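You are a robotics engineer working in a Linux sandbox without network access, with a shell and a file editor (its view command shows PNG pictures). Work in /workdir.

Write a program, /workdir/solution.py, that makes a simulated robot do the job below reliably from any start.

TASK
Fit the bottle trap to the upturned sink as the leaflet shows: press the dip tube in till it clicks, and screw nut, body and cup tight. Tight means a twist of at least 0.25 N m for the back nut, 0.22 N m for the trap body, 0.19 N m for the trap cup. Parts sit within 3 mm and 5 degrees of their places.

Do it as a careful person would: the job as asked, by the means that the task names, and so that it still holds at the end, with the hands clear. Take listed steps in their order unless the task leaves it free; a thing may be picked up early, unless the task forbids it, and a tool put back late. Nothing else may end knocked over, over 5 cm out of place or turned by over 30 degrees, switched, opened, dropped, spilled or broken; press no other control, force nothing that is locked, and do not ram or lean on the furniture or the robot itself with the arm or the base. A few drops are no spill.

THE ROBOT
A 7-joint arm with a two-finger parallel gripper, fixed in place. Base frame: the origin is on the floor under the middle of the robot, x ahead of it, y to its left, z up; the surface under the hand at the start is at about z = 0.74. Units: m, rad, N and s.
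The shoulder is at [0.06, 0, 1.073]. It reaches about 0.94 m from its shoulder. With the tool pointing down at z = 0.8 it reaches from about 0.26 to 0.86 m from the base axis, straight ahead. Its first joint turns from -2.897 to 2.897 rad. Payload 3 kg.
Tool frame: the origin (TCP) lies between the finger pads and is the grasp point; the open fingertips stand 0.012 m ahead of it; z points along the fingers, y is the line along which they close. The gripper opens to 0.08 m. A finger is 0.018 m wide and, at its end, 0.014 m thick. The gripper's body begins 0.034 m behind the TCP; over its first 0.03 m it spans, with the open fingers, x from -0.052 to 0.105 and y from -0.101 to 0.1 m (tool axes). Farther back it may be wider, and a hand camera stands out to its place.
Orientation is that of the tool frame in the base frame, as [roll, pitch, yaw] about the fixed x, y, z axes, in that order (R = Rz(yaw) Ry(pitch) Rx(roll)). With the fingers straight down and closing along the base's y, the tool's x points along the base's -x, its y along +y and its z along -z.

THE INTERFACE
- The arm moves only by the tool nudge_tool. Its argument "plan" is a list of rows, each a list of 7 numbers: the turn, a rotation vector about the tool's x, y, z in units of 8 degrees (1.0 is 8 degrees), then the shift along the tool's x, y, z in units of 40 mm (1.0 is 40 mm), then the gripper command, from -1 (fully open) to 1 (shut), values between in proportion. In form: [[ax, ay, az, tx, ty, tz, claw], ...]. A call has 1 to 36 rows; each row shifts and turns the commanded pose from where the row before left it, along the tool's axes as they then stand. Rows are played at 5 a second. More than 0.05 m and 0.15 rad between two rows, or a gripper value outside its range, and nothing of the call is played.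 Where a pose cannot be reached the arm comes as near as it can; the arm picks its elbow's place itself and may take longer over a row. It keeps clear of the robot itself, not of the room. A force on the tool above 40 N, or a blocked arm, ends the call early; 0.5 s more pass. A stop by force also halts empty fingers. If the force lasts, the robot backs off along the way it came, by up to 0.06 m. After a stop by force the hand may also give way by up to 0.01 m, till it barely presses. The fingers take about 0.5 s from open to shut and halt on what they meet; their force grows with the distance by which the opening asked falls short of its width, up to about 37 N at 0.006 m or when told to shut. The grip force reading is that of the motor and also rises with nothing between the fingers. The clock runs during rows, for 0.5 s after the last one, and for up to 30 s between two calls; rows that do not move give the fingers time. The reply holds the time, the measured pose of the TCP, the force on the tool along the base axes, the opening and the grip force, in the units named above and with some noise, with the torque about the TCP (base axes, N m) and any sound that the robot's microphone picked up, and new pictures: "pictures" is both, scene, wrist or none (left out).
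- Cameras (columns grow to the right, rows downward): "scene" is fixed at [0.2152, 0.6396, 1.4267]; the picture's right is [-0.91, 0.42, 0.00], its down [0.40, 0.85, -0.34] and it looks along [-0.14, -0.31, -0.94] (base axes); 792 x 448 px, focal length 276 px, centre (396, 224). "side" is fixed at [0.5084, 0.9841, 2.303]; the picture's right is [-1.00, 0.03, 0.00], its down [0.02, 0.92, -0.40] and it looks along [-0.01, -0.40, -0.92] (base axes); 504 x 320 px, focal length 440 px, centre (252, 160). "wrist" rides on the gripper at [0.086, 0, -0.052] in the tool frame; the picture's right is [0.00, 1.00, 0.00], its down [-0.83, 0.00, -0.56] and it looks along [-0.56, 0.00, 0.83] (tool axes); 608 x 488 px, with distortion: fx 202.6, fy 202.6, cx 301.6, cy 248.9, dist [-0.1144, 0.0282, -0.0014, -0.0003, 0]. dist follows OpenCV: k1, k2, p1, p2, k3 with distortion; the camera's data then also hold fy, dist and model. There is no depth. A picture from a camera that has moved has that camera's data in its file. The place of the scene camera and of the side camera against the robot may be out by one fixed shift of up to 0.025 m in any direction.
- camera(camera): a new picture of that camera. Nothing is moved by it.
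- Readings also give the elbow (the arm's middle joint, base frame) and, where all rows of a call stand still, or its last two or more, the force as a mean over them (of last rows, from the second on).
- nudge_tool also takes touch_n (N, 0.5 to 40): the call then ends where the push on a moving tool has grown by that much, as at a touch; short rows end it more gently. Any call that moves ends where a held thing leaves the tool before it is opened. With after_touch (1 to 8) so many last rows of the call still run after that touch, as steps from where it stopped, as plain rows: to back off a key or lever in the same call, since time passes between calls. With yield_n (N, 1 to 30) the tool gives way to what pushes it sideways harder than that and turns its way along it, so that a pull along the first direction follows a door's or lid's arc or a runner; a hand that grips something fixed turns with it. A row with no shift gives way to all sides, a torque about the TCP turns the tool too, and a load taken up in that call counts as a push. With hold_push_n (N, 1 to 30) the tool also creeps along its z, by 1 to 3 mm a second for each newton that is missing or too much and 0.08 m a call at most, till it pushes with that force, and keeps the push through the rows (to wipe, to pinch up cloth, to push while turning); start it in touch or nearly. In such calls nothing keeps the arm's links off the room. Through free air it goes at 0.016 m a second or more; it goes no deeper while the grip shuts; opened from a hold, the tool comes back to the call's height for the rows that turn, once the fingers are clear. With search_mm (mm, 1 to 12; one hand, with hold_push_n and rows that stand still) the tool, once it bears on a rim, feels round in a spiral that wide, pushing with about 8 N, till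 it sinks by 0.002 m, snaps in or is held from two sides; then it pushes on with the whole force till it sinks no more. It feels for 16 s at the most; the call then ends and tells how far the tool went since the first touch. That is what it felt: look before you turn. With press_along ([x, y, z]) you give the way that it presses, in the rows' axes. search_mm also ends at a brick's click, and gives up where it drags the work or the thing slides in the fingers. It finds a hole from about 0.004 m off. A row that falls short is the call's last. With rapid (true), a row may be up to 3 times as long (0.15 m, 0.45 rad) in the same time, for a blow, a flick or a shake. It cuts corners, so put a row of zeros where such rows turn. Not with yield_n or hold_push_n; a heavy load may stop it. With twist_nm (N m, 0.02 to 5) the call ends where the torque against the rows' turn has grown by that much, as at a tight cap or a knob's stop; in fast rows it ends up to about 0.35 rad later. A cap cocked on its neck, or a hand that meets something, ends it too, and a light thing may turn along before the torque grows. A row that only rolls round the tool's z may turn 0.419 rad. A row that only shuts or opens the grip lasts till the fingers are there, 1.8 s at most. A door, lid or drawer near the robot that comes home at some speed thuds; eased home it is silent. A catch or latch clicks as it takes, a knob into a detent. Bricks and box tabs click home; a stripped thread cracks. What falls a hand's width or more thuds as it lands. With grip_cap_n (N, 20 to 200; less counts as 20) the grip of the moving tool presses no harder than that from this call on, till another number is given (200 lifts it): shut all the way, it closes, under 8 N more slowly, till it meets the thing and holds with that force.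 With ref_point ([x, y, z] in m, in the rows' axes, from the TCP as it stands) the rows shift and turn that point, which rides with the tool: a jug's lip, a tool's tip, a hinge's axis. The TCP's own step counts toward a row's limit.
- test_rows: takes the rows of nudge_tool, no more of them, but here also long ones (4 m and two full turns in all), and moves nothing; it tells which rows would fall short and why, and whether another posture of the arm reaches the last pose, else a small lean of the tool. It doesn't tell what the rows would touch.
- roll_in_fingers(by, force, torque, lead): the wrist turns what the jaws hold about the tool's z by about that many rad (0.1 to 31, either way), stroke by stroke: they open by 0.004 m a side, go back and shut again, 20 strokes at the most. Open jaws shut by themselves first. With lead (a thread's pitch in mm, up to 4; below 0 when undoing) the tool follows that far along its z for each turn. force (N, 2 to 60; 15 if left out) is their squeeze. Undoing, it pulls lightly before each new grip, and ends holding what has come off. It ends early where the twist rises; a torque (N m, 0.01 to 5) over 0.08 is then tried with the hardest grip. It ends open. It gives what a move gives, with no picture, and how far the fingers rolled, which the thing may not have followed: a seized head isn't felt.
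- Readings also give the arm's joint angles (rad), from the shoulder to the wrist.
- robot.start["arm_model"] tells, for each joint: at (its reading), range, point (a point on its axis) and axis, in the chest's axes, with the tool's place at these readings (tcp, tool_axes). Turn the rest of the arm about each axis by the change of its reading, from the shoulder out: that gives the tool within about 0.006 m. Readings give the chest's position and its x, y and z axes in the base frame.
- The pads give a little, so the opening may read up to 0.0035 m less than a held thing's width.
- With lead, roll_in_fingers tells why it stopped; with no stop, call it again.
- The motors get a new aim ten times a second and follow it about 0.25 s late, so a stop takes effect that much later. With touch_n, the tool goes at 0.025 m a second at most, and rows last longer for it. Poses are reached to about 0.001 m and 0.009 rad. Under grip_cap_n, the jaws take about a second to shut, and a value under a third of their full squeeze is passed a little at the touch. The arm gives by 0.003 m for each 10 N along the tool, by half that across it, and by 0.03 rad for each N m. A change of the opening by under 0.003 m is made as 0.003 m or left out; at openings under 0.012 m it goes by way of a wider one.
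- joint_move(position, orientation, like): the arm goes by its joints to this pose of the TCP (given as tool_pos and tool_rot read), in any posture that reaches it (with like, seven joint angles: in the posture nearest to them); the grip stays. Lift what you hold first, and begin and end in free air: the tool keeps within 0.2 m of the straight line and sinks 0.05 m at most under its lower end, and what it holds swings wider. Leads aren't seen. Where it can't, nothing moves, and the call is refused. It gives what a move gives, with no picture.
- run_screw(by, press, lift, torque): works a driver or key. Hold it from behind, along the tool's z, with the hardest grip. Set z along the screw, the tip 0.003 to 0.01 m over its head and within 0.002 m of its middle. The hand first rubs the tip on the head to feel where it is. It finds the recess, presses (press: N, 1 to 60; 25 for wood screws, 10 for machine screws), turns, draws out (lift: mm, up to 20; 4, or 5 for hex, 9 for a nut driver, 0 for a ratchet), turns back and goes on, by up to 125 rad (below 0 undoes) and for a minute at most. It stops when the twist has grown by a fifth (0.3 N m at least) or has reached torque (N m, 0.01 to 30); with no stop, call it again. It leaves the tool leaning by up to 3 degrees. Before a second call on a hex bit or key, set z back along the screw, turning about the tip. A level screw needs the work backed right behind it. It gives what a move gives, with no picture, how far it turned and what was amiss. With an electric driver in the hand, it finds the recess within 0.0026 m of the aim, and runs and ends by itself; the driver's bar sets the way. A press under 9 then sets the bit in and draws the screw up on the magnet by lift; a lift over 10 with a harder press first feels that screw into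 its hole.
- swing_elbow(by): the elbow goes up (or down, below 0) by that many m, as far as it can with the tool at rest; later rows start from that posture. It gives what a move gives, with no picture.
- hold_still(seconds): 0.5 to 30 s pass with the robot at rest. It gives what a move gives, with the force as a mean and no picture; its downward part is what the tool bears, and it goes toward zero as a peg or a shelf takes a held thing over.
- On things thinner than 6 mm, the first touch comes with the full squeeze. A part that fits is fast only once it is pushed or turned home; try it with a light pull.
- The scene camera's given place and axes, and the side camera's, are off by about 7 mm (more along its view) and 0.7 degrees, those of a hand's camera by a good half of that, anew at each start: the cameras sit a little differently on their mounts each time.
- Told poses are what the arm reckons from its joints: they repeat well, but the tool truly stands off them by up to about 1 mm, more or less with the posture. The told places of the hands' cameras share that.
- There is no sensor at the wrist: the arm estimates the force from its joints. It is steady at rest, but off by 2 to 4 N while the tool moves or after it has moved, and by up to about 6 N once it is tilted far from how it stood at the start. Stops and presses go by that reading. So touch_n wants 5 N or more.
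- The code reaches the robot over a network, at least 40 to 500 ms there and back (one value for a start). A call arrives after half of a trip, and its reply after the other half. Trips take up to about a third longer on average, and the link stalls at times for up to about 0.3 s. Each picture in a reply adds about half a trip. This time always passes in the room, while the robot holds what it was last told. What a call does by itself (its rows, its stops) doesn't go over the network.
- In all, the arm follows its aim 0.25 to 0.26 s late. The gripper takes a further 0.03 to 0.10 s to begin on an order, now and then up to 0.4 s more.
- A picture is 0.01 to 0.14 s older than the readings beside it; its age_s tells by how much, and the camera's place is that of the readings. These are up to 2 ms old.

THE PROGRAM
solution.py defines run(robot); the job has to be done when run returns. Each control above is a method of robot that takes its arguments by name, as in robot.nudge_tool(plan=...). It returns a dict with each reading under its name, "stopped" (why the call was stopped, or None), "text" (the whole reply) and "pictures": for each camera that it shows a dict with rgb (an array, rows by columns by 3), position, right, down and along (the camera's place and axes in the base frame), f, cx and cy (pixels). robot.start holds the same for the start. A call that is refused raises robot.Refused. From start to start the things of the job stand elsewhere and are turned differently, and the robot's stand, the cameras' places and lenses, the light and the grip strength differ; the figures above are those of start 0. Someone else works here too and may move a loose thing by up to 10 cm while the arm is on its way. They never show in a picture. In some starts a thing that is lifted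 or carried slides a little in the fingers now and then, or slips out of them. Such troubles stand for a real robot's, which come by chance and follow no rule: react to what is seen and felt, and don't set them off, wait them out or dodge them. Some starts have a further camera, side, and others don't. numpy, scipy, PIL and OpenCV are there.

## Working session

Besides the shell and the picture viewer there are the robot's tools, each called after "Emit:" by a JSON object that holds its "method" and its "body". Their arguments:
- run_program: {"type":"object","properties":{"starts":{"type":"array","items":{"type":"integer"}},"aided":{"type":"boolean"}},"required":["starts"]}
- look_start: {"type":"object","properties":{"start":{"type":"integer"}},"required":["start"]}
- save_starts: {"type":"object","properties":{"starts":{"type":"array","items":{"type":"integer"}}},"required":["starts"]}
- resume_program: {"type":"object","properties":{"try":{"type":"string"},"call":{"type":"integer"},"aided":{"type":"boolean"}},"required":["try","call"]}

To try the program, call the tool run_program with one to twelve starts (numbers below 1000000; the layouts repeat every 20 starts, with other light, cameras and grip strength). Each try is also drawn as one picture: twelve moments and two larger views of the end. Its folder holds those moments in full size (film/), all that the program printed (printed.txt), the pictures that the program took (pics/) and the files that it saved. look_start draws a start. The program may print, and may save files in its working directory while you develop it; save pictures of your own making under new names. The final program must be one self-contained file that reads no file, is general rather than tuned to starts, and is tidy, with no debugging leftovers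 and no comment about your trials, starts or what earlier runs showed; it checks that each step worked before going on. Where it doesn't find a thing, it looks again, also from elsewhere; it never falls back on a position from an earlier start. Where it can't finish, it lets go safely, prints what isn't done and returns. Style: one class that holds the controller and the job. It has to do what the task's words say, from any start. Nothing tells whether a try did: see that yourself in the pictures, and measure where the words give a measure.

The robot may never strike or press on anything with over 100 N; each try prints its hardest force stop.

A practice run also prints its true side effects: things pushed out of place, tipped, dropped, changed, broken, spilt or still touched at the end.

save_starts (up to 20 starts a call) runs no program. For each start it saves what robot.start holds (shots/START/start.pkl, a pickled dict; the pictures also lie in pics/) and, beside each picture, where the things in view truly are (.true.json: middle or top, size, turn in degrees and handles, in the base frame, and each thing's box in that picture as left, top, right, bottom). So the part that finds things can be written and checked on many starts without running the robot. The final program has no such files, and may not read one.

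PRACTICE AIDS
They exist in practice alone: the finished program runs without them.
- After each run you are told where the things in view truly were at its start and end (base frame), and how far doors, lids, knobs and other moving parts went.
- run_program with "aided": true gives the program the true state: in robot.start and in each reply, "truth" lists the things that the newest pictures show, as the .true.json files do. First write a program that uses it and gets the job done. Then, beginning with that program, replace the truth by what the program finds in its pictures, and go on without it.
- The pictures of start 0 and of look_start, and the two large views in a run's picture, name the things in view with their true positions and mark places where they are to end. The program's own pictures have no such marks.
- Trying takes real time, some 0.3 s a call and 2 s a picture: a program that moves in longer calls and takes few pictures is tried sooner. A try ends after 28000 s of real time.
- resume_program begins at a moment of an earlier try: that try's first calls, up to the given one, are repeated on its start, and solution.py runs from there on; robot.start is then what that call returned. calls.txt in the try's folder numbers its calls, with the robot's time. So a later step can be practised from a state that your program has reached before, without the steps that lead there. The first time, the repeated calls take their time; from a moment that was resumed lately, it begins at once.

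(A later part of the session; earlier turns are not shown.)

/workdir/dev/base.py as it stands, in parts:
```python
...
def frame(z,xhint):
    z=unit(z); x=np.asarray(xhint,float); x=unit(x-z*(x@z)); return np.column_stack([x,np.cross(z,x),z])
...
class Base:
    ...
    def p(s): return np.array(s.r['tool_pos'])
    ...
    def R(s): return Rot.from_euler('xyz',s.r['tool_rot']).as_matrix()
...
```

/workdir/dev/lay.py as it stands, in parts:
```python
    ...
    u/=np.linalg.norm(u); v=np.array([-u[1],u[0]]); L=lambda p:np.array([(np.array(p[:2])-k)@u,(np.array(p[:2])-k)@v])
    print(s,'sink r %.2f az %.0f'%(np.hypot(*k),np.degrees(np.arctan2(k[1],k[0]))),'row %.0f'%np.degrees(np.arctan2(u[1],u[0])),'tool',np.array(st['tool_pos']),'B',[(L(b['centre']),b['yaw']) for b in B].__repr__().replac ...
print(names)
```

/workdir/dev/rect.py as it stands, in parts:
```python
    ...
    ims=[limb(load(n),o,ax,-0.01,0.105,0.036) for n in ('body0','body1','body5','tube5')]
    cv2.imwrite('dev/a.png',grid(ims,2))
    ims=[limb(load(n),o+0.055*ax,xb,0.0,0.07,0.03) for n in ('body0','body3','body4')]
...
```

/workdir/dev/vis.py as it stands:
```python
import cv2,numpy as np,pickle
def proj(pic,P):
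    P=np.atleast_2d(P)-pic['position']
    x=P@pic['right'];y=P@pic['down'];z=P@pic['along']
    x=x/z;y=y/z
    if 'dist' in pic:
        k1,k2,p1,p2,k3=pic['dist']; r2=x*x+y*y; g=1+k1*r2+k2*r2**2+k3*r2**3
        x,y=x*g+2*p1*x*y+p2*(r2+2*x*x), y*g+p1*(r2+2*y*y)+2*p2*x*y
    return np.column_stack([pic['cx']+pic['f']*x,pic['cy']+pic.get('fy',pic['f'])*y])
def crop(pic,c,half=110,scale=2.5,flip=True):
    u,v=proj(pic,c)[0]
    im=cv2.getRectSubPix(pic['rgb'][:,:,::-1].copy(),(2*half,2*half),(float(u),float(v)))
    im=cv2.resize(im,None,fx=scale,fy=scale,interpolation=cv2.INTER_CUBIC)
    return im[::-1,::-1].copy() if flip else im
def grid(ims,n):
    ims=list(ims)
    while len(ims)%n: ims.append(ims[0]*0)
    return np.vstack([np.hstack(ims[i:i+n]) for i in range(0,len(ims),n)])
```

Emit:
{"method": "run_program", "body": {"starts": [31,32,33,34,35,36,37,38,39], "aided": true}}

```text
start 31: the program ran to its end; ended at 109 s after 76 calls; force stops 0; side effects: none; picture: runs/028_start31/film.png
truly, at the start (base frame, m): upturned steel sink middle [0.383, 0.415, 0.807], turned -52.0 degrees; rubber seal middle [0.23, 0.605, 0.762], turned -45.0 degrees; plastic washer middle [0.152, 0.682, 0.762], turned -45.0 degrees; stepped gasket middle [0.098, 0.598, 0.757], turned -86.0 degrees; back nut middle [0.12, 0.77, 0.756], turned -79.0 degrees; trap body middle [0.573, 0.228, 0.777], turned 58.0 degrees; dip tube middle [0.761, 0.121, 0.764], turned -170.0 degrees; trap cup middle [0.68, 0.131, 0.778], turned -115.0 degrees; parts board middle [0.18, 0.633, 0.75], turned -45.0 degrees
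truly, at the end (base frame, m): upturned steel sink middle [0.383, 0.415, 0.807], turned -52.0 degrees; rubber seal middle [0.23, 0.605, 0.762], turned -45.0 degrees; plastic washer middle [0.152, 0.682, 0.762], turned -45.0 degrees; stepped gasket middle [0.098, 0.598, 0.757], turned -86.0 degrees; back nut middle [0.12, 0.77, 0.756], turned -79.0 degrees; trap body middle [0.573, 0.228, 0.777], turned 58.0 degrees; dip tube middle [0.761, 0.121, 0.764], turned -170.0 degrees; trap cup middle [0.68, 0.131, 0.778], turned -115.0 degrees; parts board middle [0.639, 0.171, 0.761], turned -41.0 degrees; leaflet middle [0.648, 0.561, 0.873], turned -48.0 degrees

start 32: the program ran to its end; ended at 101 s after 72 calls; force stops 0; side effects: none; picture: runs/028_start32/film.png
truly, at the start (base frame, m): upturned steel sink middle [0.491, 0.37, 0.807], turned -50.0 degrees; rubber seal middle [0.326, 0.587, 0.762], turned -47.0 degrees; plastic washer middle [0.251, 0.668, 0.762], turned -47.0 degrees; stepped gasket middle [0.251, 0.565, 0.757], turned -8.0 degrees; back nut middle [0.394, 0.684, 0.759], turned 178.0 degrees; trap body middle [0.666, 0.174, 0.777], turned 34.0 degrees; dip tube middle [0.858, 0.29, 0.752], turned -114.0 degrees; trap cup middle [0.774, 0.094, 0.778], turned -13.0 degrees; parts board middle [0.277, 0.617, 0.75], turned -47.0 degrees; leaflet middle [0.729, 0.573, 0.873], turned -46.0 degrees
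truly, at the end (base frame, m): upturned steel sink middle [0.491, 0.37, 0.807], turned -50.0 degrees; rubber seal middle [0.326, 0.587, 0.762], turned -47.0 degrees; plastic washer middle [0.251, 0.668, 0.762], turned -47.0 degrees; stepped gasket middle [0.251, 0.565, 0.757], turned -8.0 degrees; back nut middle [0.394, 0.684, 0.759], turned 178.0 degrees; trap body middle [0.666, 0.174, 0.777], turned 34.0 degrees; dip tube middle [0.858, 0.29, 0.752], turned -114.0 degrees; trap cup middle [0.774, 0.094, 0.778], turned -13.0 degrees; parts board middle [0.714, 0.15, 0.761], turned -41.0 degrees

start 33: the program ran to its end; ended at 96 s after 70 calls; force stops 0; side effects: none; picture: runs/028_start33/film.png
truly, at the start (base frame, m): upturned steel sink middle [0.441, 0.226, 0.807], turned -72.0 degrees; rubber seal middle [0.265, 0.466, 0.762], turned -38.0 degrees; plastic washer middle [0.179, 0.534, 0.762], turned -38.0 degrees; stepped gasket middle [0.155, 0.464, 0.757], turned 29.0 degrees; back nut middle [0.346, 0.503, 0.759], turned 29.0 degrees; trap body middle [0.7, 0.087, 0.777], turned -141.0 degrees; dip tube middle [0.61, 0.051, 0.765], turned -96.0 degrees; trap cup middle [0.855, 0.025, 0.778], turned -68.0 degrees; parts board middle [0.213, 0.488, 0.75], turned -38.0 degrees; leaflet middle [0.675, 0.516, 0.873], turned -40.0 degrees
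truly, at the end (base frame, m): upturned steel sink middle [0.441, 0.226, 0.807], turned -72.0 degrees; rubber seal middle [0.265, 0.466, 0.762], turned -38.0 degrees; plastic washer middle [0.179, 0.534, 0.762], turned -38.0 degrees; stepped gasket middle [0.155, 0.464, 0.757], turned 29.0 degrees; back nut middle [0.346, 0.503, 0.759], turned 29.0 degrees; trap body middle [0.7, 0.087, 0.777], turned -141.0 degrees; dip tube middle [0.61, 0.051, 0.765], turned -96.0 degrees; trap cup middle [0.855, 0.025, 0.778], turned -68.0 degrees; parts board middle [0.704, 0.039, 0.761], turned -45.0 degrees

start 34: the program ran to its end; ended at 132 s after 78 calls; force stops 0; side effects: none; picture: runs/028_start34/film.png
truly, at the start (base frame, m): upturned steel sink middle [0.46, -0.121, 0.807], turned -85.0 degrees; rubber seal middle [0.497, 0.153, 0.762], turned -88.0 degrees; plastic washer middle [0.493, 0.263, 0.762], turned -88.0 degrees; stepped gasket middle [0.416, 0.218, 0.757], turned -123.0 degrees; back nut middle [0.621, 0.18, 0.759], turned 76.0 degrees; trap body middle [0.504, -0.321, 0.774], turned -152.0 degrees; dip tube middle [0.63, -0.519, 0.752], turned 5.0 degrees; trap cup middle [0.571, -0.444, 0.778], turned 83.0 degrees; parts board middle [0.48, 0.207, 0.75], turned -88.0 degrees
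truly, at the end (base frame, m): upturned steel sink middle [0.46, -0.121, 0.807], turned -85.0 degrees; rubber seal middle [0.497, 0.153, 0.762], turned -88.0 degrees; plastic washer middle [0.493, 0.263, 0.762], turned -88.0 degrees; stepped gasket middle [0.416, 0.218, 0.757], turned -123.0 degrees; back nut middle [0.621, 0.18, 0.759], turned 76.0 degrees; trap body middle [0.504, -0.321, 0.774], turned -152.0 degrees; dip tube middle [0.63, -0.519, 0.752], turned 5.0 degrees; trap cup middle [0.571, -0.444, 0.778], turned 83.0 degrees; parts board middle [0.461, -0.458, 0.761], turned -89.0 degrees; leaflet middle [0.775, -0.251, 0.873], turned -92.0 degrees

start 35: the program ran to its end; ended at 105 s after 74 calls; force stops 0; side effects: none; picture: runs/028_start35/film.png
truly, at the start (base frame, m): upturned steel sink middle [0.467, -0.064, 0.807], turned -86.0 degrees; rubber seal middle [0.462, 0.198, 0.762], turned -91.0 degrees; plastic washer middle [0.464, 0.308, 0.762], turned -91.0 degrees; stepped gasket middle [0.564, 0.241, 0.757], turned 30.0 degrees; back nut middle [0.508, 0.392, 0.756], turned -24.0 degrees; trap body middle [0.544, -0.331, 0.777], turned -162.0 degrees; dip tube middle [0.525, -0.492, 0.764], turned 78.0 degrees; trap cup middle [0.449, -0.364, 0.778], turned -120.0 degrees; parts board middle [0.482, -0.367, 0.761], turned -92.0 degrees
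truly, at the end (base frame, m): upturned steel sink middle [0.467, -0.064, 0.807], turned -86.0 degrees; rubber seal middle [0.462, 0.198, 0.762], turned -91.0 degrees; plastic washer middle [0.464, 0.308, 0.762], turned -91.0 degrees; stepped gasket middle [0.564, 0.241, 0.757], turned 30.0 degrees; back nut middle [0.508, 0.392, 0.756], turned -24.0 degrees; trap body middle [0.544, -0.331, 0.777], turned -162.0 degrees; dip tube middle [0.525, -0.492, 0.764], turned 78.0 degrees; trap cup middle [0.449, -0.364, 0.778], turned -120.0 degrees; parts board middle [0.482, -0.367, 0.761], turned -92.0 degrees

start 36: the program ran to its end; ended at 99 s after 70 calls; force stops 0; side effects: none; picture: runs/028_start36/film.png
truly, at the start (base frame, m): upturned steel sink middle [0.507, 0.326, 0.807], turned -49.0 degrees; rubber seal middle [0.358, 0.528, 0.762], turned -48.0 degrees; plastic washer middle [0.285, 0.611, 0.762], turned -48.0 degrees; stepped gasket middle [0.247, 0.542, 0.757], turned -98.0 degrees; back nut middle [0.459, 0.546, 0.759], turned -61.0 degrees; trap body middle [0.661, 0.193, 0.773], turned -72.0 degrees; dip tube middle [0.667, 0.082, 0.765], turned -81.0 degrees; trap cup middle [0.835, 0.161, 0.778], turned -31.0 degrees; parts board middle [0.759, 0.1, 0.761], turned -41.0 degrees
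truly, at the end (base frame, m): upturned steel sink middle [0.507, 0.326, 0.807], turned -49.0 degrees; rubber seal middle [0.358, 0.528, 0.762], turned -48.0 degrees; plastic washer middle [0.285, 0.611, 0.762], turned -48.0 degrees; stepped gasket middle [0.247, 0.542, 0.757], turned -98.0 degrees; back nut middle [0.459, 0.546, 0.759], turned -61.0 degrees; trap body middle [0.661, 0.193, 0.773], turned -72.0 degrees; dip tube middle [0.667, 0.082, 0.765], turned -81.0 degrees; trap cup middle [0.835, 0.161, 0.778], turned -31.0 degrees; parts board middle [0.759, 0.1, 0.761], turned -41.0 degrees; leaflet middle [0.739, 0.562, 0.873], turned -47.0 degrees; parts board middle [0.898, 0.233, 0.472], turned -45.0 degrees

start 37: the program ran to its end; ended at 117 s after 74 calls; force stops 0; side effects: none; picture: runs/028_start37/film.png
truly, at the start (base frame, m): upturned steel sink middle [0.381, 0.417, 0.807], turned -47.0 degrees; rubber seal middle [0.183, 0.589, 0.762], turned -42.0 degrees; plastic washer middle [0.101, 0.662, 0.762], turned -42.0 degrees; stepped gasket middle [0.121, 0.738, 0.757], turned 2.0 degrees; back nut middle [0.281, 0.641, 0.759], turned 124.0 degrees; trap body middle [0.518, 0.182, 0.774], turned 156.0 degrees; dip tube middle [0.616, 0.282, 0.765], turned -72.0 degrees; trap cup middle [0.709, 0.235, 0.778], turned 162.0 degrees; parts board middle [0.132, 0.614, 0.75], turned -42.0 degrees
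truly, at the end (base frame, m): upturned steel sink middle [0.381, 0.417, 0.807], turned -47.0 degrees; rubber seal middle [0.183, 0.589, 0.762], turned -42.0 degrees; plastic washer middle [0.101, 0.662, 0.762], turned -42.0 degrees; stepped gasket middle [0.121, 0.738, 0.757], turned 2.0 degrees; back nut middle [0.281, 0.641, 0.759], turned 124.0 degrees; trap body middle [0.518, 0.182, 0.774], turned 156.0 degrees; dip tube middle [0.616, 0.282, 0.765], turned -72.0 degrees; trap cup middle [0.709, 0.235, 0.778], turned 162.0 degrees; parts board middle [0.645, 0.133, 0.761], turned -41.0 degrees; leaflet middle [0.659, 0.566, 0.873], turned -55.0 degrees

start 38: the program ran to its end; ended at 131 s after 76 calls; force stops 0; side effects: none; picture: runs/028_start38/film.png
truly, at the start (base frame, m): upturned steel sink middle [0.367, 0.391, 0.807], turned -38.0 degrees; rubber seal middle [0.197, 0.584, 0.762], turned -45.0 degrees; plastic washer middle [0.119, 0.662, 0.762], turned -45.0 degrees; stepped gasket middle [0.052, 0.608, 0.757], turned 111.0 degrees; back nut middle [0.129, 0.535, 0.759], turned -166.0 degrees; trap body middle [0.467, 0.129, 0.776], turned -178.0 degrees; dip tube middle [0.646, 0.264, 0.765], turned 22.0 degrees; trap cup middle [0.618, 0.169, 0.778], turned -9.0 degrees; parts board middle [0.148, 0.612, 0.75], turned -45.0 degrees
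truly, at the end (base frame, m): upturned steel sink middle [0.367, 0.391, 0.807], turned -38.0 degrees; rubber seal middle [0.197, 0.584, 0.762], turned -45.0 degrees; plastic washer middle [0.119, 0.662, 0.762], turned -45.0 degrees; stepped gasket middle [0.052, 0.608, 0.757], turned 111.0 degrees; back nut middle [0.129, 0.535, 0.759], turned -166.0 degrees; trap body middle [0.467, 0.129, 0.776], turned -178.0 degrees; dip tube middle [0.646, 0.264, 0.765], turned 22.0 degrees; trap cup middle [0.618, 0.169, 0.778], turned -9.0 degrees; parts board middle [0.61, 0.129, 0.761], turned -37.0 degrees; leaflet middle [0.573, 0.609, 0.873], turned -40.0 degrees

start 39: the program ran to its end; ended at 116 s after 71 calls; force stops 0; side effects: none; picture: runs/028_start39/film.png
truly, at the start (base frame, m): upturned steel sink middle [0.48, 0.354, 0.807], turned -42.0 degrees; rubber seal middle [0.285, 0.509, 0.762], turned -53.0 degrees; plastic washer middle [0.22, 0.597, 0.762], turned -53.0 degrees; stepped gasket middle [0.331, 0.634, 0.757], turned 119.0 degrees; back nut middle [0.249, 0.418, 0.759], turned 170.0 degrees; trap body middle [0.614, 0.239, 0.77], turned 56.0 degrees; dip tube middle [0.676, 0.182, 0.764], turned -171.0 degrees; trap cup middle [0.834, 0.074, 0.778], turned 0.0 degrees; parts board middle [0.241, 0.544, 0.75], turned -53.0 degrees; leaflet middle [0.699, 0.518, 0.873], turned -47.0 degrees
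truly, at the end (base frame, m): upturned steel sink middle [0.48, 0.354, 0.807], turned -42.0 degrees; rubber seal middle [0.285, 0.509, 0.762], turned -53.0 degrees; plastic washer middle [0.22, 0.597, 0.762], turned -53.0 degrees; stepped gasket middle [0.331, 0.634, 0.757], turned 119.0 degrees; back nut middle [0.249, 0.418, 0.759], turned 170.0 degrees; trap body middle [0.614, 0.239, 0.77], turned 56.0 degrees; dip tube middle [0.676, 0.182, 0.764], turned -171.0 degrees; trap cup middle [0.834, 0.074, 0.778], turned 0.0 degrees; parts board middle [0.698, 0.107, 0.761], turned -48.0 degrees; leaflet middle [0.699, 0.518, 0.873], turned -47.0 degrees
```

```bash
cd /workdir; cat > dev/ds.py <<'EOF'
import sys,glob,pickle,numpy as np,cv2; sys.path.insert(0,'/workdir/dev')
from vis import *
np.set_printoptions(precision=3,suppress=True,linewidth=200)
def load(s): return pickle.load(open(sorted(glob.glob(f'/workdir/runs/*start{s}/data.pkl'))[0],'rb'))
def truths(d):
    T={};B={}
    for x in d:
        for t in x['truth']:
            if t['name']=='parts board': B[t['centre'][2]]=t
            else: T[t['name']]=t
    return T,B
EOF
python3 - <<'EOF'
import sys; sys.path.insert(0,'dev')
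from ds import *
ims=[]
for s in range(20,40):
    d=load(s); T,B=truths(d); k=np.array(T['upturned steel sink']['centre'][:2])
    u=np.array(B[0.761]['centre'][:2])-B[0.75]['centre'][:2]; u/=np.linalg.norm(u); v=np.array([-u[1],u[0]]); L=lambda p:np.array([(np.array(p[:2])-k)@u,(np.array(p[:2])-k)@v])
    row=np.degrees(np.arctan2(u[1],u[0]))
    print(s,'row %.0f'%row,L(B[0.75]['centre']),round(B[0.75]['yaw']-row),L(B[0.761]['centre']),round(B[0.761]['yaw']-row),'leaf',L(T['leaflet']['centre']),round(T['leaflet']['yaw']-row),'base',L([0,0]),[ (b['size']) for z,b in B.items() if z<0.7], set(T)-{'leaflet','upturned steel sink','rubber seal','plastic washer','stepped gasket','back nut','trap body','dip tube','trap cup'} or '')
    X,Y=np.meshgrid(np.arange(-0.6,0.6,0.003),np.arange(0.3,-0.24,-0.003)); P=np.column_stack([k+X.reshape(-1,1)*u+Y.reshape(-1,1)*v,np.full(X.size,0.755)])
    o=[x for x in d if x['tag']=='over']; W=[]
    for x in o:
        uv=proj(x['pic'],P).astype('float32').reshape(*X.shape,2); W.append(cv2.remap(x['pic']['rgb'],uv[...,0],uv[...,1],cv2.INTER_LINEAR))
    im=np.where((X<-0.15)[...,None],W[1],np.where((X>0.15)[...,None],W[2],W[0]))[...,::-1].copy(); cv2.putText(im,str(s),(3,14),0,.5,(0,255,255),1); ims.append(im)
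print(B)
cv2.imwrite('dev/a.png',grid(ims,4))
EOF
```

```text
20 row -46 [-0.312  0.003] 1 [0.342 0.003] 5 leaf [-0.035  0.313] 5 base [-0.086 -0.614] [] 
21 row -45 [-0.317  0.052] -1 [0.304 0.052] 1 leaf [-0.011  0.348] 2 base [-0.005 -0.531] [] 
22 row -42 [-0.346 -0.016] -9 [ 0.32  -0.016] -3 leaf [-0.039  0.302] -17 base [ 0.02  -0.577] [] 
23 row -43 [-0.317 -0.002] -8 [ 0.302 -0.002] -2 leaf [0.077 0.307] 2 base [-0.122 -0.621] [] 
24 row -46 [-0.36   0.014] -9 [0.315 0.014] 7 leaf [0.074 0.319] 1 base [ 0.01  -0.495] [] 
25 row -46 [-0.332  0.019] 2 [0.316 0.019] -2 leaf [-0.106  0.337] 15 base [-0.051 -0.583] [] 
26 row -45 [-0.32   0.013] -3 [0.349 0.013] 11 leaf [0.095 0.308] 2 base [-0.05  -0.651] [] 
27 row -44 [-0.337  0.091] -5 [0.338 0.091] 2 leaf [0.033 0.39 ] 4 base [ 0.051 -0.483] [] 
28 row -46 [-0.294 -0.021] -1 [ 0.351 -0.021] 1 leaf [0.036 0.28 ] 5 base [-0.064 -0.6  ] [] 
29 row -44 [-0.304 -0.03 ] -7 [ 0.355 -0.03 ] -8 leaf [-0.019  0.284] 1 base [ 0.024 -0.59 ] [] 
30 row -46 [-0.343 -0.026] 5 [ 0.305 -0.026] 5 leaf [-0.08   0.275] 1 base [-0.05  -0.592] [] 
31 row -45 [-0.298  0.01 ] 0 [0.354 0.01 ] 4 leaf [0.083 0.291] -3 base [ 0.024 -0.564] [] 
32 row -47 [-0.327  0.013] 0 [0.313 0.013] 6 leaf [0.014 0.312] 1 base [-0.065 -0.611] [] 
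33 row -42 [-0.345  0.039] 4 [0.32  0.039] -3 leaf [-0.023  0.372] 2 base [-0.173 -0.464] [] 
34 row -92 [-0.328  0.011] 4 [0.337 0.011] 3 leaf [0.121 0.319] 0 base [-0.108 -0.463] [] 
35 row -87 [-0.319 -0.002] -4 [ 0.303 -0.002] -5 leaf [-0.094  0.302] -14 base [-0.089 -0.463] [] 
36 row -46 [-0.305  0.022] -2 [0.338 0.022] 5 leaf [-0.007  0.331] -1 base [-0.121 -0.591] [[0.26, 0.3, 0.022], [0.26, 0.3, 0.012]] 
37 row -43 [-0.316 -0.027] 1 [ 0.387 -0.027] 2 leaf [0.101 0.299] -12 base [ 0.007 -0.565] [] 
38 row -46 [-0.311 -0.005] 1 [ 0.357 -0.005] 9 leaf [-0.015  0.3  ] 6 base [ 0.029 -0.535] [] 
39 row -44 [-0.304 -0.028] -9 [ 0.328 -0.028] -4 leaf [0.045 0.27 ] -3 base [-0.102 -0.588] [] 
{0.75: {'name': 'parts board', 'centre': [0.241, 0.544, 0.75], 'size': [0.26, 0.29, 0.02], 'yaw': -53.0, 'tilt': 0, 'foot_top_z': [0.74, 0.76]}, 0.761: {'name': 'parts board', 'centre': [0.698, 0.107, 0.761], 'size': [0.26, 0.29, 0.042], 'yaw': -48.0, 'tilt': 0, 'foot_top_z': [0.74, 0.782]}}
```

View /workdir/dev/a.png

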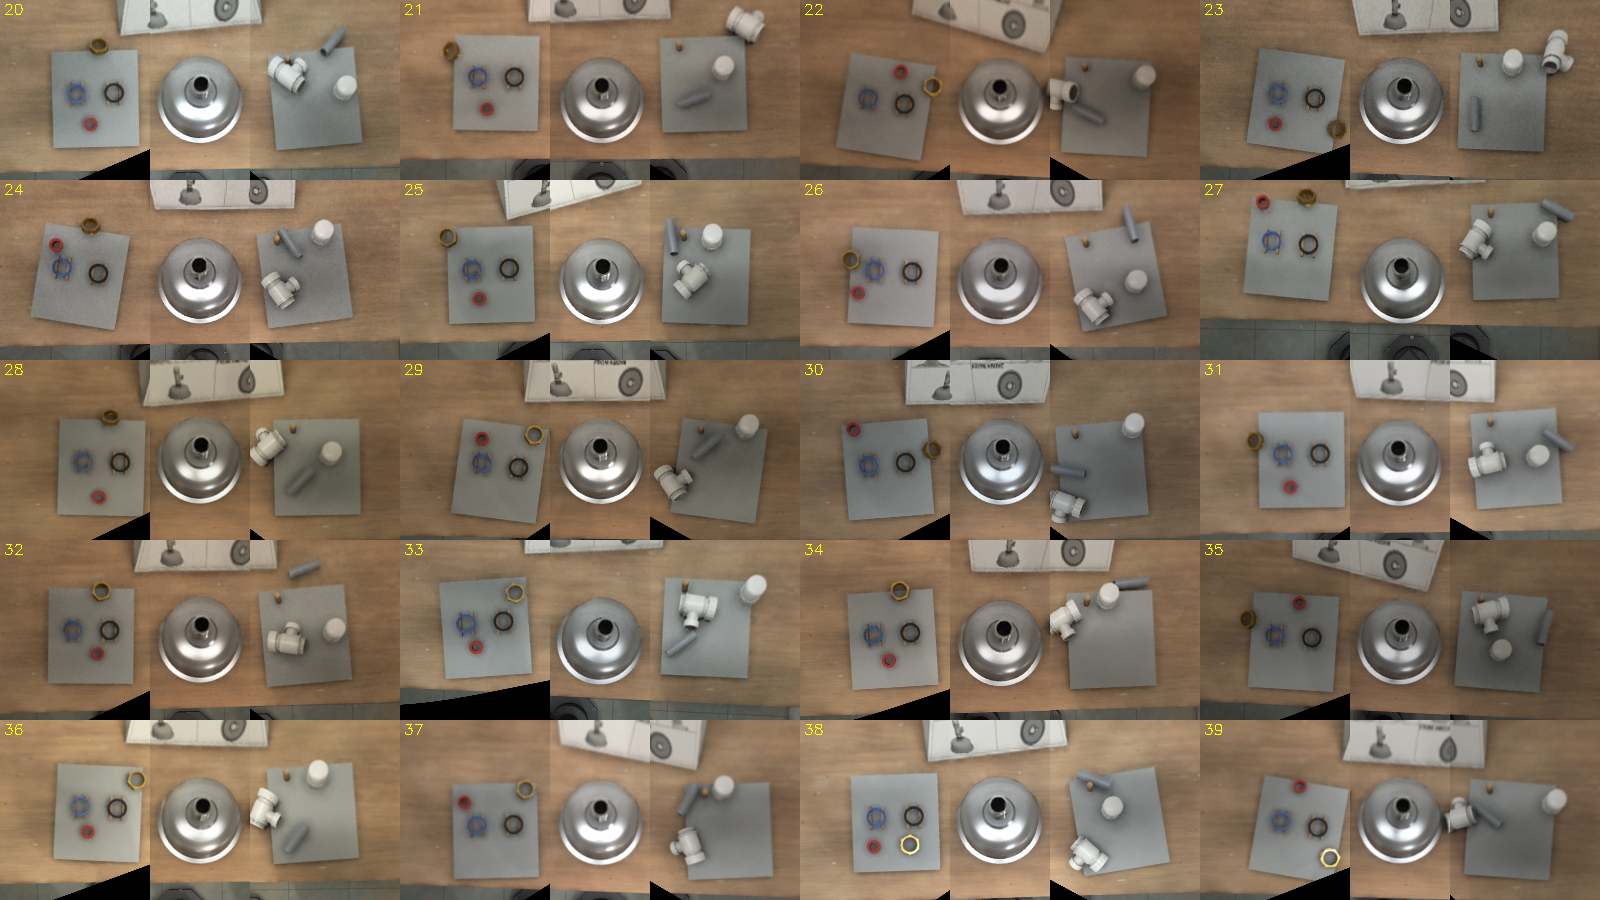

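```bash
cd /workdir; mkdir -p src; python3 - <<'EOF'
import sys; sys.path.insert(0,'dev')
from ds import *
from scipy.spatial.transform import Rotation as Rot
np.set_printoptions(precision=5)
for s in (20,21,27,33):
    d=load(s); P=[];W=[]
    for x in d:
        c=x['pic']; P.append(x['R'].T@(c['position']-x['p'])); W.append(Rot.from_matrix(x['R'].T@np.column_stack([c['right'],c['down'],c['along']])).as_rotvec())
    st=pickle.load(open(f'shots/{s-20}/start.pkl','rb')); c=st['pictures']['wrist']; R=Rot.from_euler('xyz',st['tool_rot']).as_matrix()
    print(s,np.mean(P,0),np.std(P,0),np.mean(W,0),np.std(W,0),R.T@(c['position']-st['tool_pos']),Rot.from_matrix(R.T@np.column_stack([c['right'],c['down'],c['along']])).as_rotvec(),c['f'],c['cx'],c['dist'])
print(c.keys(), c['right'],c['position'])
ims=[]
for f in ('runs/014_start13/g0','runs/014_start13/b0'):
    x=pickle.load(open(f+'.pkl','rb')); c=x['pic']; r=x['reading']; R=Rot.from_euler('xyz',r['tool_rot']).as_matrix()
    Y,Zz=np.meshgrid(np.arange(-0.1,0.1,0.00025),np.arange(-0.06,0.03,0.00025))
    P=np.column_stack([np.full(Y.size,0.009),Y.ravel(),Zz.ravel()])@R.T+r['tool_pos']
    uv=proj(c,P).astype('float32').reshape(*Y.shape,2); im=cv2.remap(c['rgb'],uv[...,0],uv[...,1],cv2.INTER_CUBIC)[...,::-1].copy()
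    im[::40]=im[::40]//2+[0,100,0]; im[:,::40]=im[:,::40]//2+[0,100,0]; cv2.circle(im,(400,240),3,(0,0,255),-1); ims.append(im); print(r['opening'])
cv2.imwrite('dev/a.png',np.hstack(ims))
EOF
```

```text
20 [ 0.08707 -0.00045 -0.05229] [0.00081 0.00079 0.00043] [-0.46676 -0.46815  1.52046] [0.0015  0.00143 0.00196] [ 0.0856  -0.00043 -0.0525 ] [-0.46725 -0.46744  1.51944] 202.6 301.6 [-0.1144  0.0282 -0.0014 -0.0003  0.    ]
21 [ 0.0866  -0.00063 -0.05231] [0.0008  0.00058 0.00031] [-0.46804 -0.46739  1.51908] [0.00105 0.00106 0.00118] [ 0.0867  -0.00098 -0.0523 ] [-0.46853 -0.46547  1.52117] 202.6 301.6 [-0.1144  0.0282 -0.0014 -0.0003  0.    ]
27 [ 0.08583 -0.00036 -0.05217] [0.00069 0.00067 0.00027] [-0.46863 -0.46814  1.51936] [0.001   0.0024  0.00246] [ 0.0871   0.00081 -0.0522 ] [-0.46713 -0.46765  1.52018] 202.6 301.6 [-0.1144  0.0282 -0.0014 -0.0003  0.    ]
33 [ 0.08588  0.00056 -0.0523 ] [0.0008  0.00077 0.00024] [-0.46775 -0.46684  1.5199 ] [0.00099 0.00095 0.00092] [ 0.085    0.00025 -0.05217] [-0.46832 -0.46826  1.51884] 202.6 301.6 [-0.1144  0.0282 -0.0014 -0.0003  0.    ]
dict_keys(['position', 'right', 'down', 'along', 'f', 'cx', 'cy', 'fy', 'dist', 'model', 'age_s', 'rgb']) [0.0009 1.     0.0014] [0.0779 0.3793 1.1402]
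0.0074
0.0701
```

View /workdir/dev/a.png

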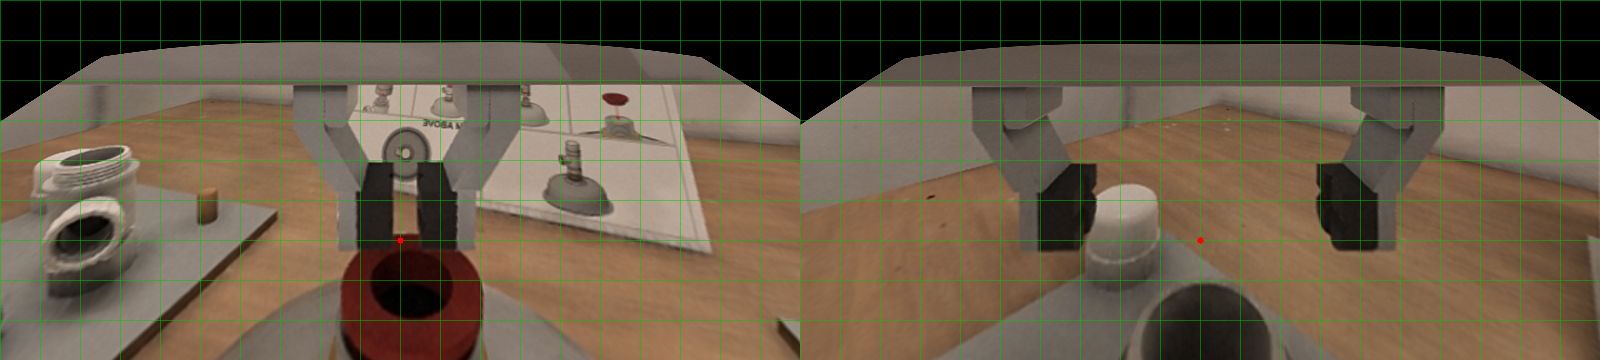

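```bash
cd /workdir; cat > src/10_head.py <<'EOF'
"""Fits the bottle trap to the upturned sink, guided by the wrist camera and by touch."""
from types import SimpleNamespace

import cv2
import numpy as np
from scipy import ndimage
from scipy.spatial.transform import Rotation

MM = 0.001
DEG = np.pi / 180
X, Y, Z = np.eye(3)
TABLE = 0.74
BOARD = 0.752

# Turned parts: closed (radius, height) outlines in mm, the way up in which they are fitted.
OUTLINES = {
    'sink': [(0, 0), (130, 0), (130, 2), (119, 3), (114, 35), (106, 54), (93, 68), (75, 77), (45, 83), (37, 88),
             (21, 88), (21, 134), (16.3, 134), (16.3, 90), (0, 90)],
    'seal': [(22, 0), (29, 0), (29, 5), (22, 5)],
    'washer': [(22, 0), (28, 0), (28, 4), (22, 4)],
    'nut': [(21.7, 0), (28, 0), (28, 3), (25.4, 3), (25.4, 14), (21.7, 14)],
    'gasket': [(12, 0), (15.5, 0), (16, 7), (20, 7), (20, 11), (12, 11)],
    'body': [(21.5, 0), (27.5, 0), (27.5, 21), (22.5, 21), (22.5, 26), (26, 32), (26, 79), (28.3, 79), (28.3, 82.5),
             (22.5, 82.5), (22.5, 96), (18.7, 96), (18.7, 45), (13.7, 45), (13.7, 26), (10, 26), (10, 17), (21.5, 17)],
    'tube': [(10.5, 0), (11.5, 0), (13, 1.5), (13, 98), (10.5, 98)],
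    'cup': [(23, 0), (29, 0), (29, 18), (26.5, 18), (26.5, 45), (25, 49.5), (22.5, 52), (19, 53), (0, 53), (0, 50),
            (23, 50)],
}
HEXAGON = [(22.5, 3), (25.5, 3), (25.5, 14), (22.5, 14)]
OUTLET = [(13, 20), (16, 20), (16, 39), (20.5, 39), (20.5, 55), (16, 55), (16, 45), (13, 45)]
OUTLET_HEIGHT = 56 * MM


def unit(v):
    return v / np.maximum(np.linalg.norm(v, axis=-1, keepdims=True), 1e-12)


def turn(vector):
    return Rotation.from_rotvec(vector).as_matrix()


def turn_of(R):
    return Rotation.from_matrix(R).as_rotvec()


def axes(z, x):
    """The rotation with the given z axis and its x axis as near as may be to x."""
    z = unit(np.asarray(z, float))
    x = unit(x - z * (z @ x))
    return np.column_stack([x, np.cross(z, x), z])


def pose(p=(0, 0, 0), R=np.eye(3)):
    T = np.eye(4)
    T[:3, :3], T[:3, 3] = R, p
    return T


def shifted(T, by):
    return pose(T[:3, 3] + by, T[:3, :3])


def place(T, points):
    return points @ T[:3, :3].T + T[:3, 3]


def local(T, points):
    return (points - T[:3, 3]) @ T[:3, :3]


def heading(angle):
    return np.array([np.cos(angle), np.sin(angle), 0.0])


def bearing(v):
    return np.arctan2(v[1], v[0])


def tilt_of(T):
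    return np.arccos(np.clip(T[2, 2], -1, 1))


def sample(image, uv):
    """Interpolated values of an image at an array of (column, row) places."""
    flat = uv.reshape(-1, 2).astype(np.float32)
    rows = np.resize(flat, (-(-len(flat) // 1000), 1000, 2))
    values = cv2.remap(image, rows, None, cv2.INTER_LINEAR)
    return values.reshape((-1,) + image.shape[2:])[:len(flat)].reshape(uv.shape[:-1] + image.shape[2:])


def lathe(outline, facets=48, frame=np.eye(4)):
    """A solid turned from an outline: its edges (point, tangent, two normals), skin points and distance function."""
    corners = np.array(outline, float) * MM
    sides = np.roll(corners, -1, 0) - corners
    normals = unit(sides[:, ::-1] * [1, -1])
    pitch = 2 * np.pi / facets
    cell = 0.25 * MM if corners.max() < 0.11 else 0.5 * MM
    pad = 10 * MM
    low, high = np.array([-pad, corners[:, 1].min() - pad]), corners.max(0) + pad
    inside = np.zeros(np.ceil((high - low) / cell).astype(int)[::-1] + 1, np.uint8)
    for mirror in (1, -1):
        cv2.fillPoly(inside, [np.round((corners * [mirror, 1] - low) / cell).astype(np.int32)], 1)
    table = (ndimage.distance_transform_edt(1 - inside) - ndimage.distance_transform_edt(inside) + inside) * cell

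    def spin(rz, angle):
        return np.stack(np.broadcast_arrays(rz[0] * np.cos(angle), rz[0] * np.sin(angle), rz[1]), -1)

    def distance(points):
        p = local(frame, points)
        r = np.hypot(p[..., 0], p[..., 1])
        if facets < 12:
            r = r * np.cos((np.arctan2(p[..., 1], p[..., 0]) + pitch / 2) % pitch - pitch / 2)
        rc, zc = np.minimum(r, high[0]), np.clip(p[..., 2], low[1], high[1])
        beyond = np.hypot(r - rc, p[..., 2] - zc)
        near = table[((zc - low[1]) / cell + 0.5).astype(int), ((rc - low[0]) / cell + 0.5).astype(int)]
        return np.where(beyond > 0, np.hypot(r - rc + pad * (r > rc), np.abs(p[..., 2] - zc) + pad * (p[..., 2] != zc)),
                        near).clip(near)

    edges, skin = [], []
    around = (np.arange(48) + 0.5) * np.pi / 24
    facing = np.round(around / pitch) * pitch if facets < 12 else around
    seams = (np.arange(facets) + 0.5) * pitch
    for corner, side, normal, before in zip(corners, sides, normals, np.roll(normals, 1, 0)):
        if corner[0] > 0:
            edges.append(np.stack([spin((corner[0] / np.cos(around - facing), corner[1]), around),
                                   spin((1, 0), facing + np.pi / 2), spin(before, facing), spin(normal, facing)], 1))
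        count = int(np.ceil(np.linalg.norm(side) / (3.5 * MM)))
        for k in range(count):
            r, z = corner + side * (k + 0.5) / count
            if r > 0:
                points = spin((r / np.cos(pitch / 2), z), seams)
                skin.append(points)
                if abs(side[1]) > 1.9 * MM:
                    edges.append(np.stack([points, spin(unit(side), seams), spin(normal, seams - pitch / 2),
                                           spin(normal, seams + pitch / 2)], 1))
    edges = np.concatenate(edges) @ frame[:3, :3].T
    edges[:, 0] += frame[:3, 3]
    return SimpleNamespace(edges=edges, skin=place(frame, np.concatenate(skin)), distance=distance)


def block(low, high, frame=np.eye(4), spacing=8 * MM):
    """A box between two corners given in mm, described like a turned solid."""
    low, high = np.array(low) * MM, np.array(high) * MM
    centre, half = (low + high) / 2, (high - low) / 2

    def distance(points):
        q = np.abs(local(frame, points) - centre) - half
        return np.linalg.norm(np.maximum(q, 0), axis=-1) + np.minimum(q.max(-1), 0)

    edges = []
    for i in range(3):
        t, u, v = np.roll(np.eye(3), -i, 0)
        count = int(np.ceil(2 * half[i] / spacing))
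        edges += [[centre + half * (t * ((2 * k + 1) / count - 1) + a * u + b * v), t, a * u, b * v]
                  for a in (-1, 1) for b in (-1, 1) for k in range(count)]
    edges = np.array(edges) @ frame[:3, :3].T
    edges[:, 0] += frame[:3, 3]
    grid = np.stack(np.meshgrid(*[np.linspace(-1, 1, int(np.ceil(2 * h / spacing)) + 1) for h in half]), -1)
    skin = centre + half * grid[np.abs(grid).max(-1) == 1]
    return SimpleNamespace(edges=edges, skin=place(frame, skin), distance=distance)


def union(*solids):
    """Several solids as one shape, with the ball that holds it."""
    def distance(points):
        return np.min([solid.distance(points) for solid in solids], 0)

    edges = np.concatenate([solid.edges for solid in solids])
    skin = np.concatenate([solid.skin for solid in solids])
    centre = (skin.min(0) + skin.max(0)) / 2
    return SimpleNamespace(edges=edges[distance(edges[:, 0]) > -0.6 * MM], skin=skin[distance(skin) > -0.6 * MM],
                           distance=distance, centre=centre, radius=np.linalg.norm(skin - centre, axis=1).max())


def build_shapes():
    solids = {name: [lathe(outline)] for name, outline in OUTLINES.items()}
    solids['nut'].append(lathe(HEXAGON, facets=6))
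    solids['body'].append(lathe(OUTLET, frame=pose(OUTLET_HEIGHT * Z, axes(X, Y))))
    board = block((-130, -145, 0), (130, 145, 12))
    solids['ring board'] = [board] + [block((x - 4, -35, 12), (x + 4, 35, 20)) for x in (-57, -21, 39, 75)]
    solids['peg board'] = [board, lathe([(0, 12), (9, 12), (9, 42), (0, 42)], frame=pose((-0.07, 0.11, 0)))]
    solids['leaflet'] = [block((-210, -1, 0), (210, 1, 282), pose(side * 96.5 * MM * Y, turn(side * 20 * DEG * X)),
                               15 * MM) for side in (-1, 1)]
    return {name: union(*parts) for name, parts in solids.items()}


EOF
cat > src/20_init.py <<'EOF'
class TrapFitter:
    """The controller (pictures, arm and hand) and the job."""

    def __init__(self, robot):
        self.robot = robot
        self.reading = robot.start
        self.shapes = build_shapes()
        self.things = {}
        self.told_mount = np.linalg.inv(self.tool) @ self.camera_pose(robot.start['pictures']['wrist'])
        self.mount = self.told_mount.copy()
        self.board_tint = np.zeros(3, np.float32)

    @property
    def tool(self):
        return pose(self.reading['tool_pos'], Rotation.from_euler('xyz', self.reading['tool_rot']).as_matrix())

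EOF
cat > src/30_pictures.py <<'EOF'
    # ------------------------------------------------------------------ pictures

    @staticmethod
    def camera_pose(picture):
        return pose(picture['position'], Rotation.from_matrix(
            np.column_stack([picture['right'], picture['down'], picture['along']])).as_matrix())

    def develop(self, picture):
        """A wrist picture as lightness and two tints, with their slopes and the direction of their edges."""
        level = np.log(picture['rgb'].astype(np.float32) + 12)
        red, green, blue = np.moveaxis(level, -1, 0)
        tint = np.dstack([level.mean(-1), red - green, blue - green])
        smooth = np.dstack([cv2.GaussianBlur(tint[..., 0], (0, 0), 0.6), 2 * cv2.GaussianBlur(tint[..., 1:], (0, 0), 1.0)])
        du, dv = (cv2.Scharr(smooth, -1, i, 1 - i) / 32 for i in (1, 0))
        power = (du * du + dv * dv).sum(-1)
        floor = max(6 * float(np.median(power)), 1e-4)
        grain = np.dstack([(du * du - dv * dv).sum(-1), 2 * (du * dv).sum(-1)]) / (power + floor)[..., None]
        return SimpleNamespace(tool=self.camera_pose(picture) @ np.linalg.inv(self.told_mount),
                               opening=self.reading['opening'], tint=cv2.GaussianBlur(tint, (0, 0), 0.9),
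                               slopes=np.dstack([du, dv]), grain=grain, floor=np.sqrt(floor),
                               lens={key: picture[key] for key in ('f', 'fy', 'cx', 'cy', 'dist')})

    def project(self, view, points):
        p = local(view.tool @ self.mount, points)
        depth = np.maximum(p[..., 2], 1e-3)
        x, y = np.clip(p[..., 0] / depth, -9, 9), np.clip(p[..., 1] / depth, -9, 9)
        k1, k2, p1, p2, k3 = view.lens['dist']
        r2 = x * x + y * y
        gain = 1 + r2 * (k1 + r2 * (k2 + r2 * k3))
        return np.stack([view.lens['cx'] + view.lens['f'] * (x * gain + 2 * p1 * x * y + p2 * (r2 + 2 * x * x)),
                         view.lens['cy'] + view.lens['fy'] * (y * gain + p1 * (r2 + 2 * y * y) + 2 * p2 * x * y)], -1)

    def in_sight(self, view, points):
        """Which points lie within the picture and are not behind the palm or a finger."""
        uv = self.project(view, points)
        seen = (uv > 6).all(-1) & (uv < np.array(view.tint.shape[1::-1]) - 7).all(-1)
        p, eye = local(view.tool, points), self.mount[:3, 3]
        for x in (11 * MM, 0, -11 * MM):
            share = (eye[0] - x) / np.maximum(eye[0] - p[..., 0], 1e-6)
            hit = eye + (p - eye) * share[..., None]
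            out, z = np.abs(hit[..., 1]) - view.opening / 2, hit[..., 2]
            finger = (z < 14 * MM) & (out > -1.5 * MM) & (out < np.interp(z, (-0.018, 0), (0.028, 0.016)))
            seen &= ~((share < 1) & (finger | (z < -26 * MM)))
        return seen

    def gap(self, points, names, within=np.inf):
        """The distance of points from the table and from the named things, exact up to `within`."""
        gap = points[..., 2] - TABLE
        for name in names:
            shape, p = self.shapes[name], local(self.things[name], points)
            near = np.linalg.norm(p - shape.centre, axis=-1) < shape.radius + within
            if near.any():
                gap[near] = np.minimum(gap[near], shape.distance(p[near]))
        return gap

    def others(self, *names):
        return [name for name in self.things if name not in names]

    def contour(self, view, name, T, hiders=()):
        """The visible outline and creases of a thing at pose T: points, tangents and whether each is outline."""
        shape, eye = self.shapes[name], (view.tool @ self.mount)[:3, 3]
        edges = shape.edges
        sight = unit(local(T, eye) - edges[:, 0])
        first, second = (edges[:, 2] * sight).sum(1), (edges[:, 3] * sight).sum(1)
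        outline = first * second < 0
        keep = outline | ((first > 0) & (second > 0) & ((edges[:, 2] * edges[:, 3]).sum(1) < 0.6))
        edges, sight, outline = edges[keep], sight[keep], outline[keep]
        reach = np.linspace(0.05, 1, 28) ** 1.7 * min(2 * shape.radius, 0.12)
        rays = (edges[:, 0] + 0.3 * MM * (edges[:, 2] + edges[:, 3]))[:, None] + sight[:, None] * reach[:, None]
        points = place(T, edges[:, 0])
        keep = (shape.distance(rays).min(1) > -0.1 * MM) & self.in_sight(view, points)
        if hiders:
            rays = points[:, None] + unit(eye - points)[:, None] * np.arange(3, 110, 4)[:, None] * MM
            keep &= self.gap(rays, hiders, 0).min(1) > 0
        return points[keep], edges[keep, 1] @ T[:3, :3].T, outline[keep]

    def trace(self, view, points, tangents):
        """Where contour points fall in a picture, and the contour's normals there."""
        uv = self.project(view, points)
        along = unit(self.project(view, points + 0.1 * MM * tangents) - uv)
        return uv, along[..., ::-1] * [1, -1]

    def agreement(self, grain, uv, normals):
        """From -1 to 1 for each contour point: how well an edge of the picture runs along it."""
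        value = sample(grain, uv)
        return (value[..., 0] * (normals[..., 0] ** 2 - normals[..., 1] ** 2)
                + value[..., 1] * 2 * normals[..., 0] * normals[..., 1])

    def score(self, name, T, views, hiders=()):
        """The mean agreement of a thing's contour with the pictures; 0 when too little of it shows."""
        values = []
        for view in views:
            points, tangents, _ = self.contour(view, name, T, hiders)
            if len(points):
                values.append(self.agreement(view.grain, *self.trace(view, points, tangents)))
        return sum(v.sum() for v in values) / max(sum(len(v) for v in values), 40 * len(views))

    def edge_offsets(self, view, points, tangents, spread):
        """Seeks the picture's edge across each contour point.

        Returns the way (px per m) in which the point moves across its contour, the edge's offset (px) and a weight.
        """
        uv, normals = self.trace(view, points, tangents)
        across = unit(np.cross(points - (view.tool @ self.mount)[:3, 3], tangents))
        gain = ((self.project(view, points + 0.1 * MM * across) - uv) * normals).sum(1) / (0.1 * MM)
        steps = np.arange(-np.ceil(4 * spread) - 1, np.ceil(4 * spread) + 2) / 2
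        line = uv[:, None] + normals[:, None] * steps[:, None]
        du, dv = sample(view.slopes[..., :3], line), sample(view.slopes[..., 3:], line)
        nu, nv = normals[:, 0, None, None], normals[:, 1, None, None]
        slope = np.linalg.norm(du * nu + dv * nv, axis=-1)
        clean = np.maximum(slope ** 2 - ((du * nv - dv * nu) ** 2).sum(-1), 0)
        left, mid, right = slope[:, :-2], slope[:, 1:-1], slope[:, 2:]
        strength = clean[:, 1:-1] / (mid ** 2 + 2 * view.floor ** 2) * ((mid >= left) & (mid > right))
        rows, best = np.arange(len(uv)), np.argmax(strength * np.sqrt(mid) * np.exp(-0.5 * (steps[1:-1] / spread) ** 2), 1)
        left, mid, right = left[rows, best], mid[rows, best], right[rows, best]
        offset = steps[1:-1][best] + np.clip(0.25 * (right - left) / (2 * mid - left - right + 1e-9), -0.25, 0.25)
        return across * gain[:, None], offset, strength[rows, best]

    def fit(self, name, T, views, leeway, hiders=(), spreads=(4, 3, 2, 1.5, 1, 1), calibrate=False):
        """Draws a thing's pose onto the pictures' edges. leeway: how far it may shift and turn along x, y, z."""
        start, centre = T, self.shapes[name].centre
        prior = 1 / np.r_[leeway, [5 * MM] * 3, [0.4 * DEG] * 3][:12 if calibrate else 6]
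        for spread in spreads:
            pivot, rows, offsets, weights = place(T, centre), [], [], []
            for view in views:
                points, tangents, outline = self.contour(view, name, T, hiders)
                if len(points):
                    way, offset, weight = self.edge_offsets(view, points, tangents, spread)
                    eye = view.tool @ self.mount
                    rows.append(np.hstack([way, np.cross(points - pivot, way), -way @ eye[:3, :3],
                                           -np.cross(points - eye[:3, 3], way) @ eye[:3, :3]])[:, :len(prior)])
                    offsets.append(offset)
                    weights.append(weight * np.where(outline, 1, 0.6))
            if not rows:
                break
            rows, offsets, weights = np.concatenate(rows), np.concatenate(offsets), np.concatenate(weights)
            drift = np.linalg.inv(self.told_mount) @ self.mount
            moved = np.r_[pivot - place(start, centre), turn_of(T[:3, :3] @ start[:3, :3].T),
                          drift[:3, 3], turn_of(drift[:3, :3])][:len(prior)]
            step = np.zeros(len(prior))
            for scale in (1.5, 1, 0.7, 0.5, 0.5):
                w = weights / (1 + ((offsets - rows @ step) / (scale * spread)) ** 2) ** 2
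                step = np.linalg.solve((rows.T * w) @ rows + np.diag(prior ** 2), (rows.T * w) @ offsets - prior ** 2 * moved)
            R = turn(step[3:6]) @ T[:3, :3]
            T = pose(pivot + step[:3] - R @ centre, R)
            if calibrate:
                self.mount = self.mount @ pose(step[6:9], turn(step[9:]))
        return T

EOF
cat > dev/off.py <<'EOF'
import sys,glob,pickle,time; sys.path.insert(0,'/workdir/dev')
from ds import load,truths,grid
exec(''.join(open(f).read() for f in sorted(glob.glob('/workdir/src/[1-8]*.py'))))
np.set_printoptions(precision=2,suppress=True,linewidth=200)
NAMES={'sink':'upturned steel sink','seal':'rubber seal','washer':'plastic washer','nut':'back nut','gasket':'stepped gasket','body':'trap body','tube':'dip tube','cup':'trap cup','leaflet':'leaflet'}
_sh=build_shapes(); build_shapes=lambda:_sh
def setup(s):
    d=load(s); st=pickle.load(open(f'/workdir/shots/{s%20}/start.pkl','rb'))
    f=TrapFitter(SimpleNamespace(start=st))
    Ms=[np.linalg.inv(pose(x['p'],x['R']))@f.camera_pose(x['pic']) for x in d]
    f.told_mount=pose(np.median([m[:3,3] for m in Ms],0),turn(np.median([turn_of(m[:3,:3]) for m in Ms],0))); f.mount=f.told_mount.copy()
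    V={}
    for x in d:
        v=f.develop(x['pic']); v.rgb=x['pic']['rgb']; v.truth={t['name']:t for t in x['truth']}; V.setdefault(x['tag'],[]).append(v)
    return f,V,d
def overlay(f,v,name,T,half=60,scale=3,hiders=(),gamma=0.75,draw=True):
    c=f.project(v,place(T,f.shapes[name].centre)); c=np.round(c)
    im=cv2.getRectSubPix(v.rgb[:,:,::-1].copy(),(2*half+1,2*half+1),(float(c[0]),float(c[1])))
    im=(255*(cv2.resize(im,None,fx=scale,fy=scale,interpolation=cv2.INTER_CUBIC)/255.)**gamma).astype('uint8')
    p,t,o=f.contour(v,name,T,hiders)
    for q,oo in zip((f.project(v,p)-c+half+0.5)*scale-0.5,o):
        if draw: cv2.circle(im,(int(q[0]*16),int(q[1]*16)),14,(0,255,0) if oo else (0,255,255),-1,cv2.LINE_AA,4)
    return im[::-1,::-1].copy()
EOF
cat > dev/t1.py <<'EOF'
exec(open('/workdir/dev/off.py').read())
ims=[]
for s in (20,22,33):
    f,V,d=setup(s); T,B=truths(d); t=T[NAMES['sink']]; S=pose([*t['centre'][:2],TABLE]); t0=time.time()
    S2=f.fit('sink',S,V['sink']+V['over'][:1],[0.02,0.02,1e-5,1e-5,1e-5,1e-5],spreads=(8,6,4,3,2,1.5,1,1),calibrate=True)
    dr=np.linalg.inv(f.told_mount)@f.mount
    print(s,(S2[:3,3]-S[:3,3])*1000,dr[:3,3]*1000,turn_of(dr[:3,:3])/DEG,f.score('sink',S2,V['sink']),time.time()-t0)
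    ims+=[overlay(f,V['sink'][i],'sink',S2,130,2) for i in (0,3,5)]
cv2.imwrite('dev/a.png',grid(ims[:6],3))
EOF
python3 dev/t1.py
```

```text
20 [-0.29 -1.36  0.  ] [-5.38 -4.56  0.39] [-0.04  0.16  0.37] 0.644109668180065 0.2757227420806885
22 [ 0.85  0.87 -0.  ] [ 0.54  2.94 -0.07] [-0.06 -0.66  0.38] 0.6318743024333778 0.2913646697998047
33 [0.5  1.92 0.  ] [0.8  1.12 6.72] [ 0.12  0.17 -0.21] 0.6798544660371012 0.287905216217041
```

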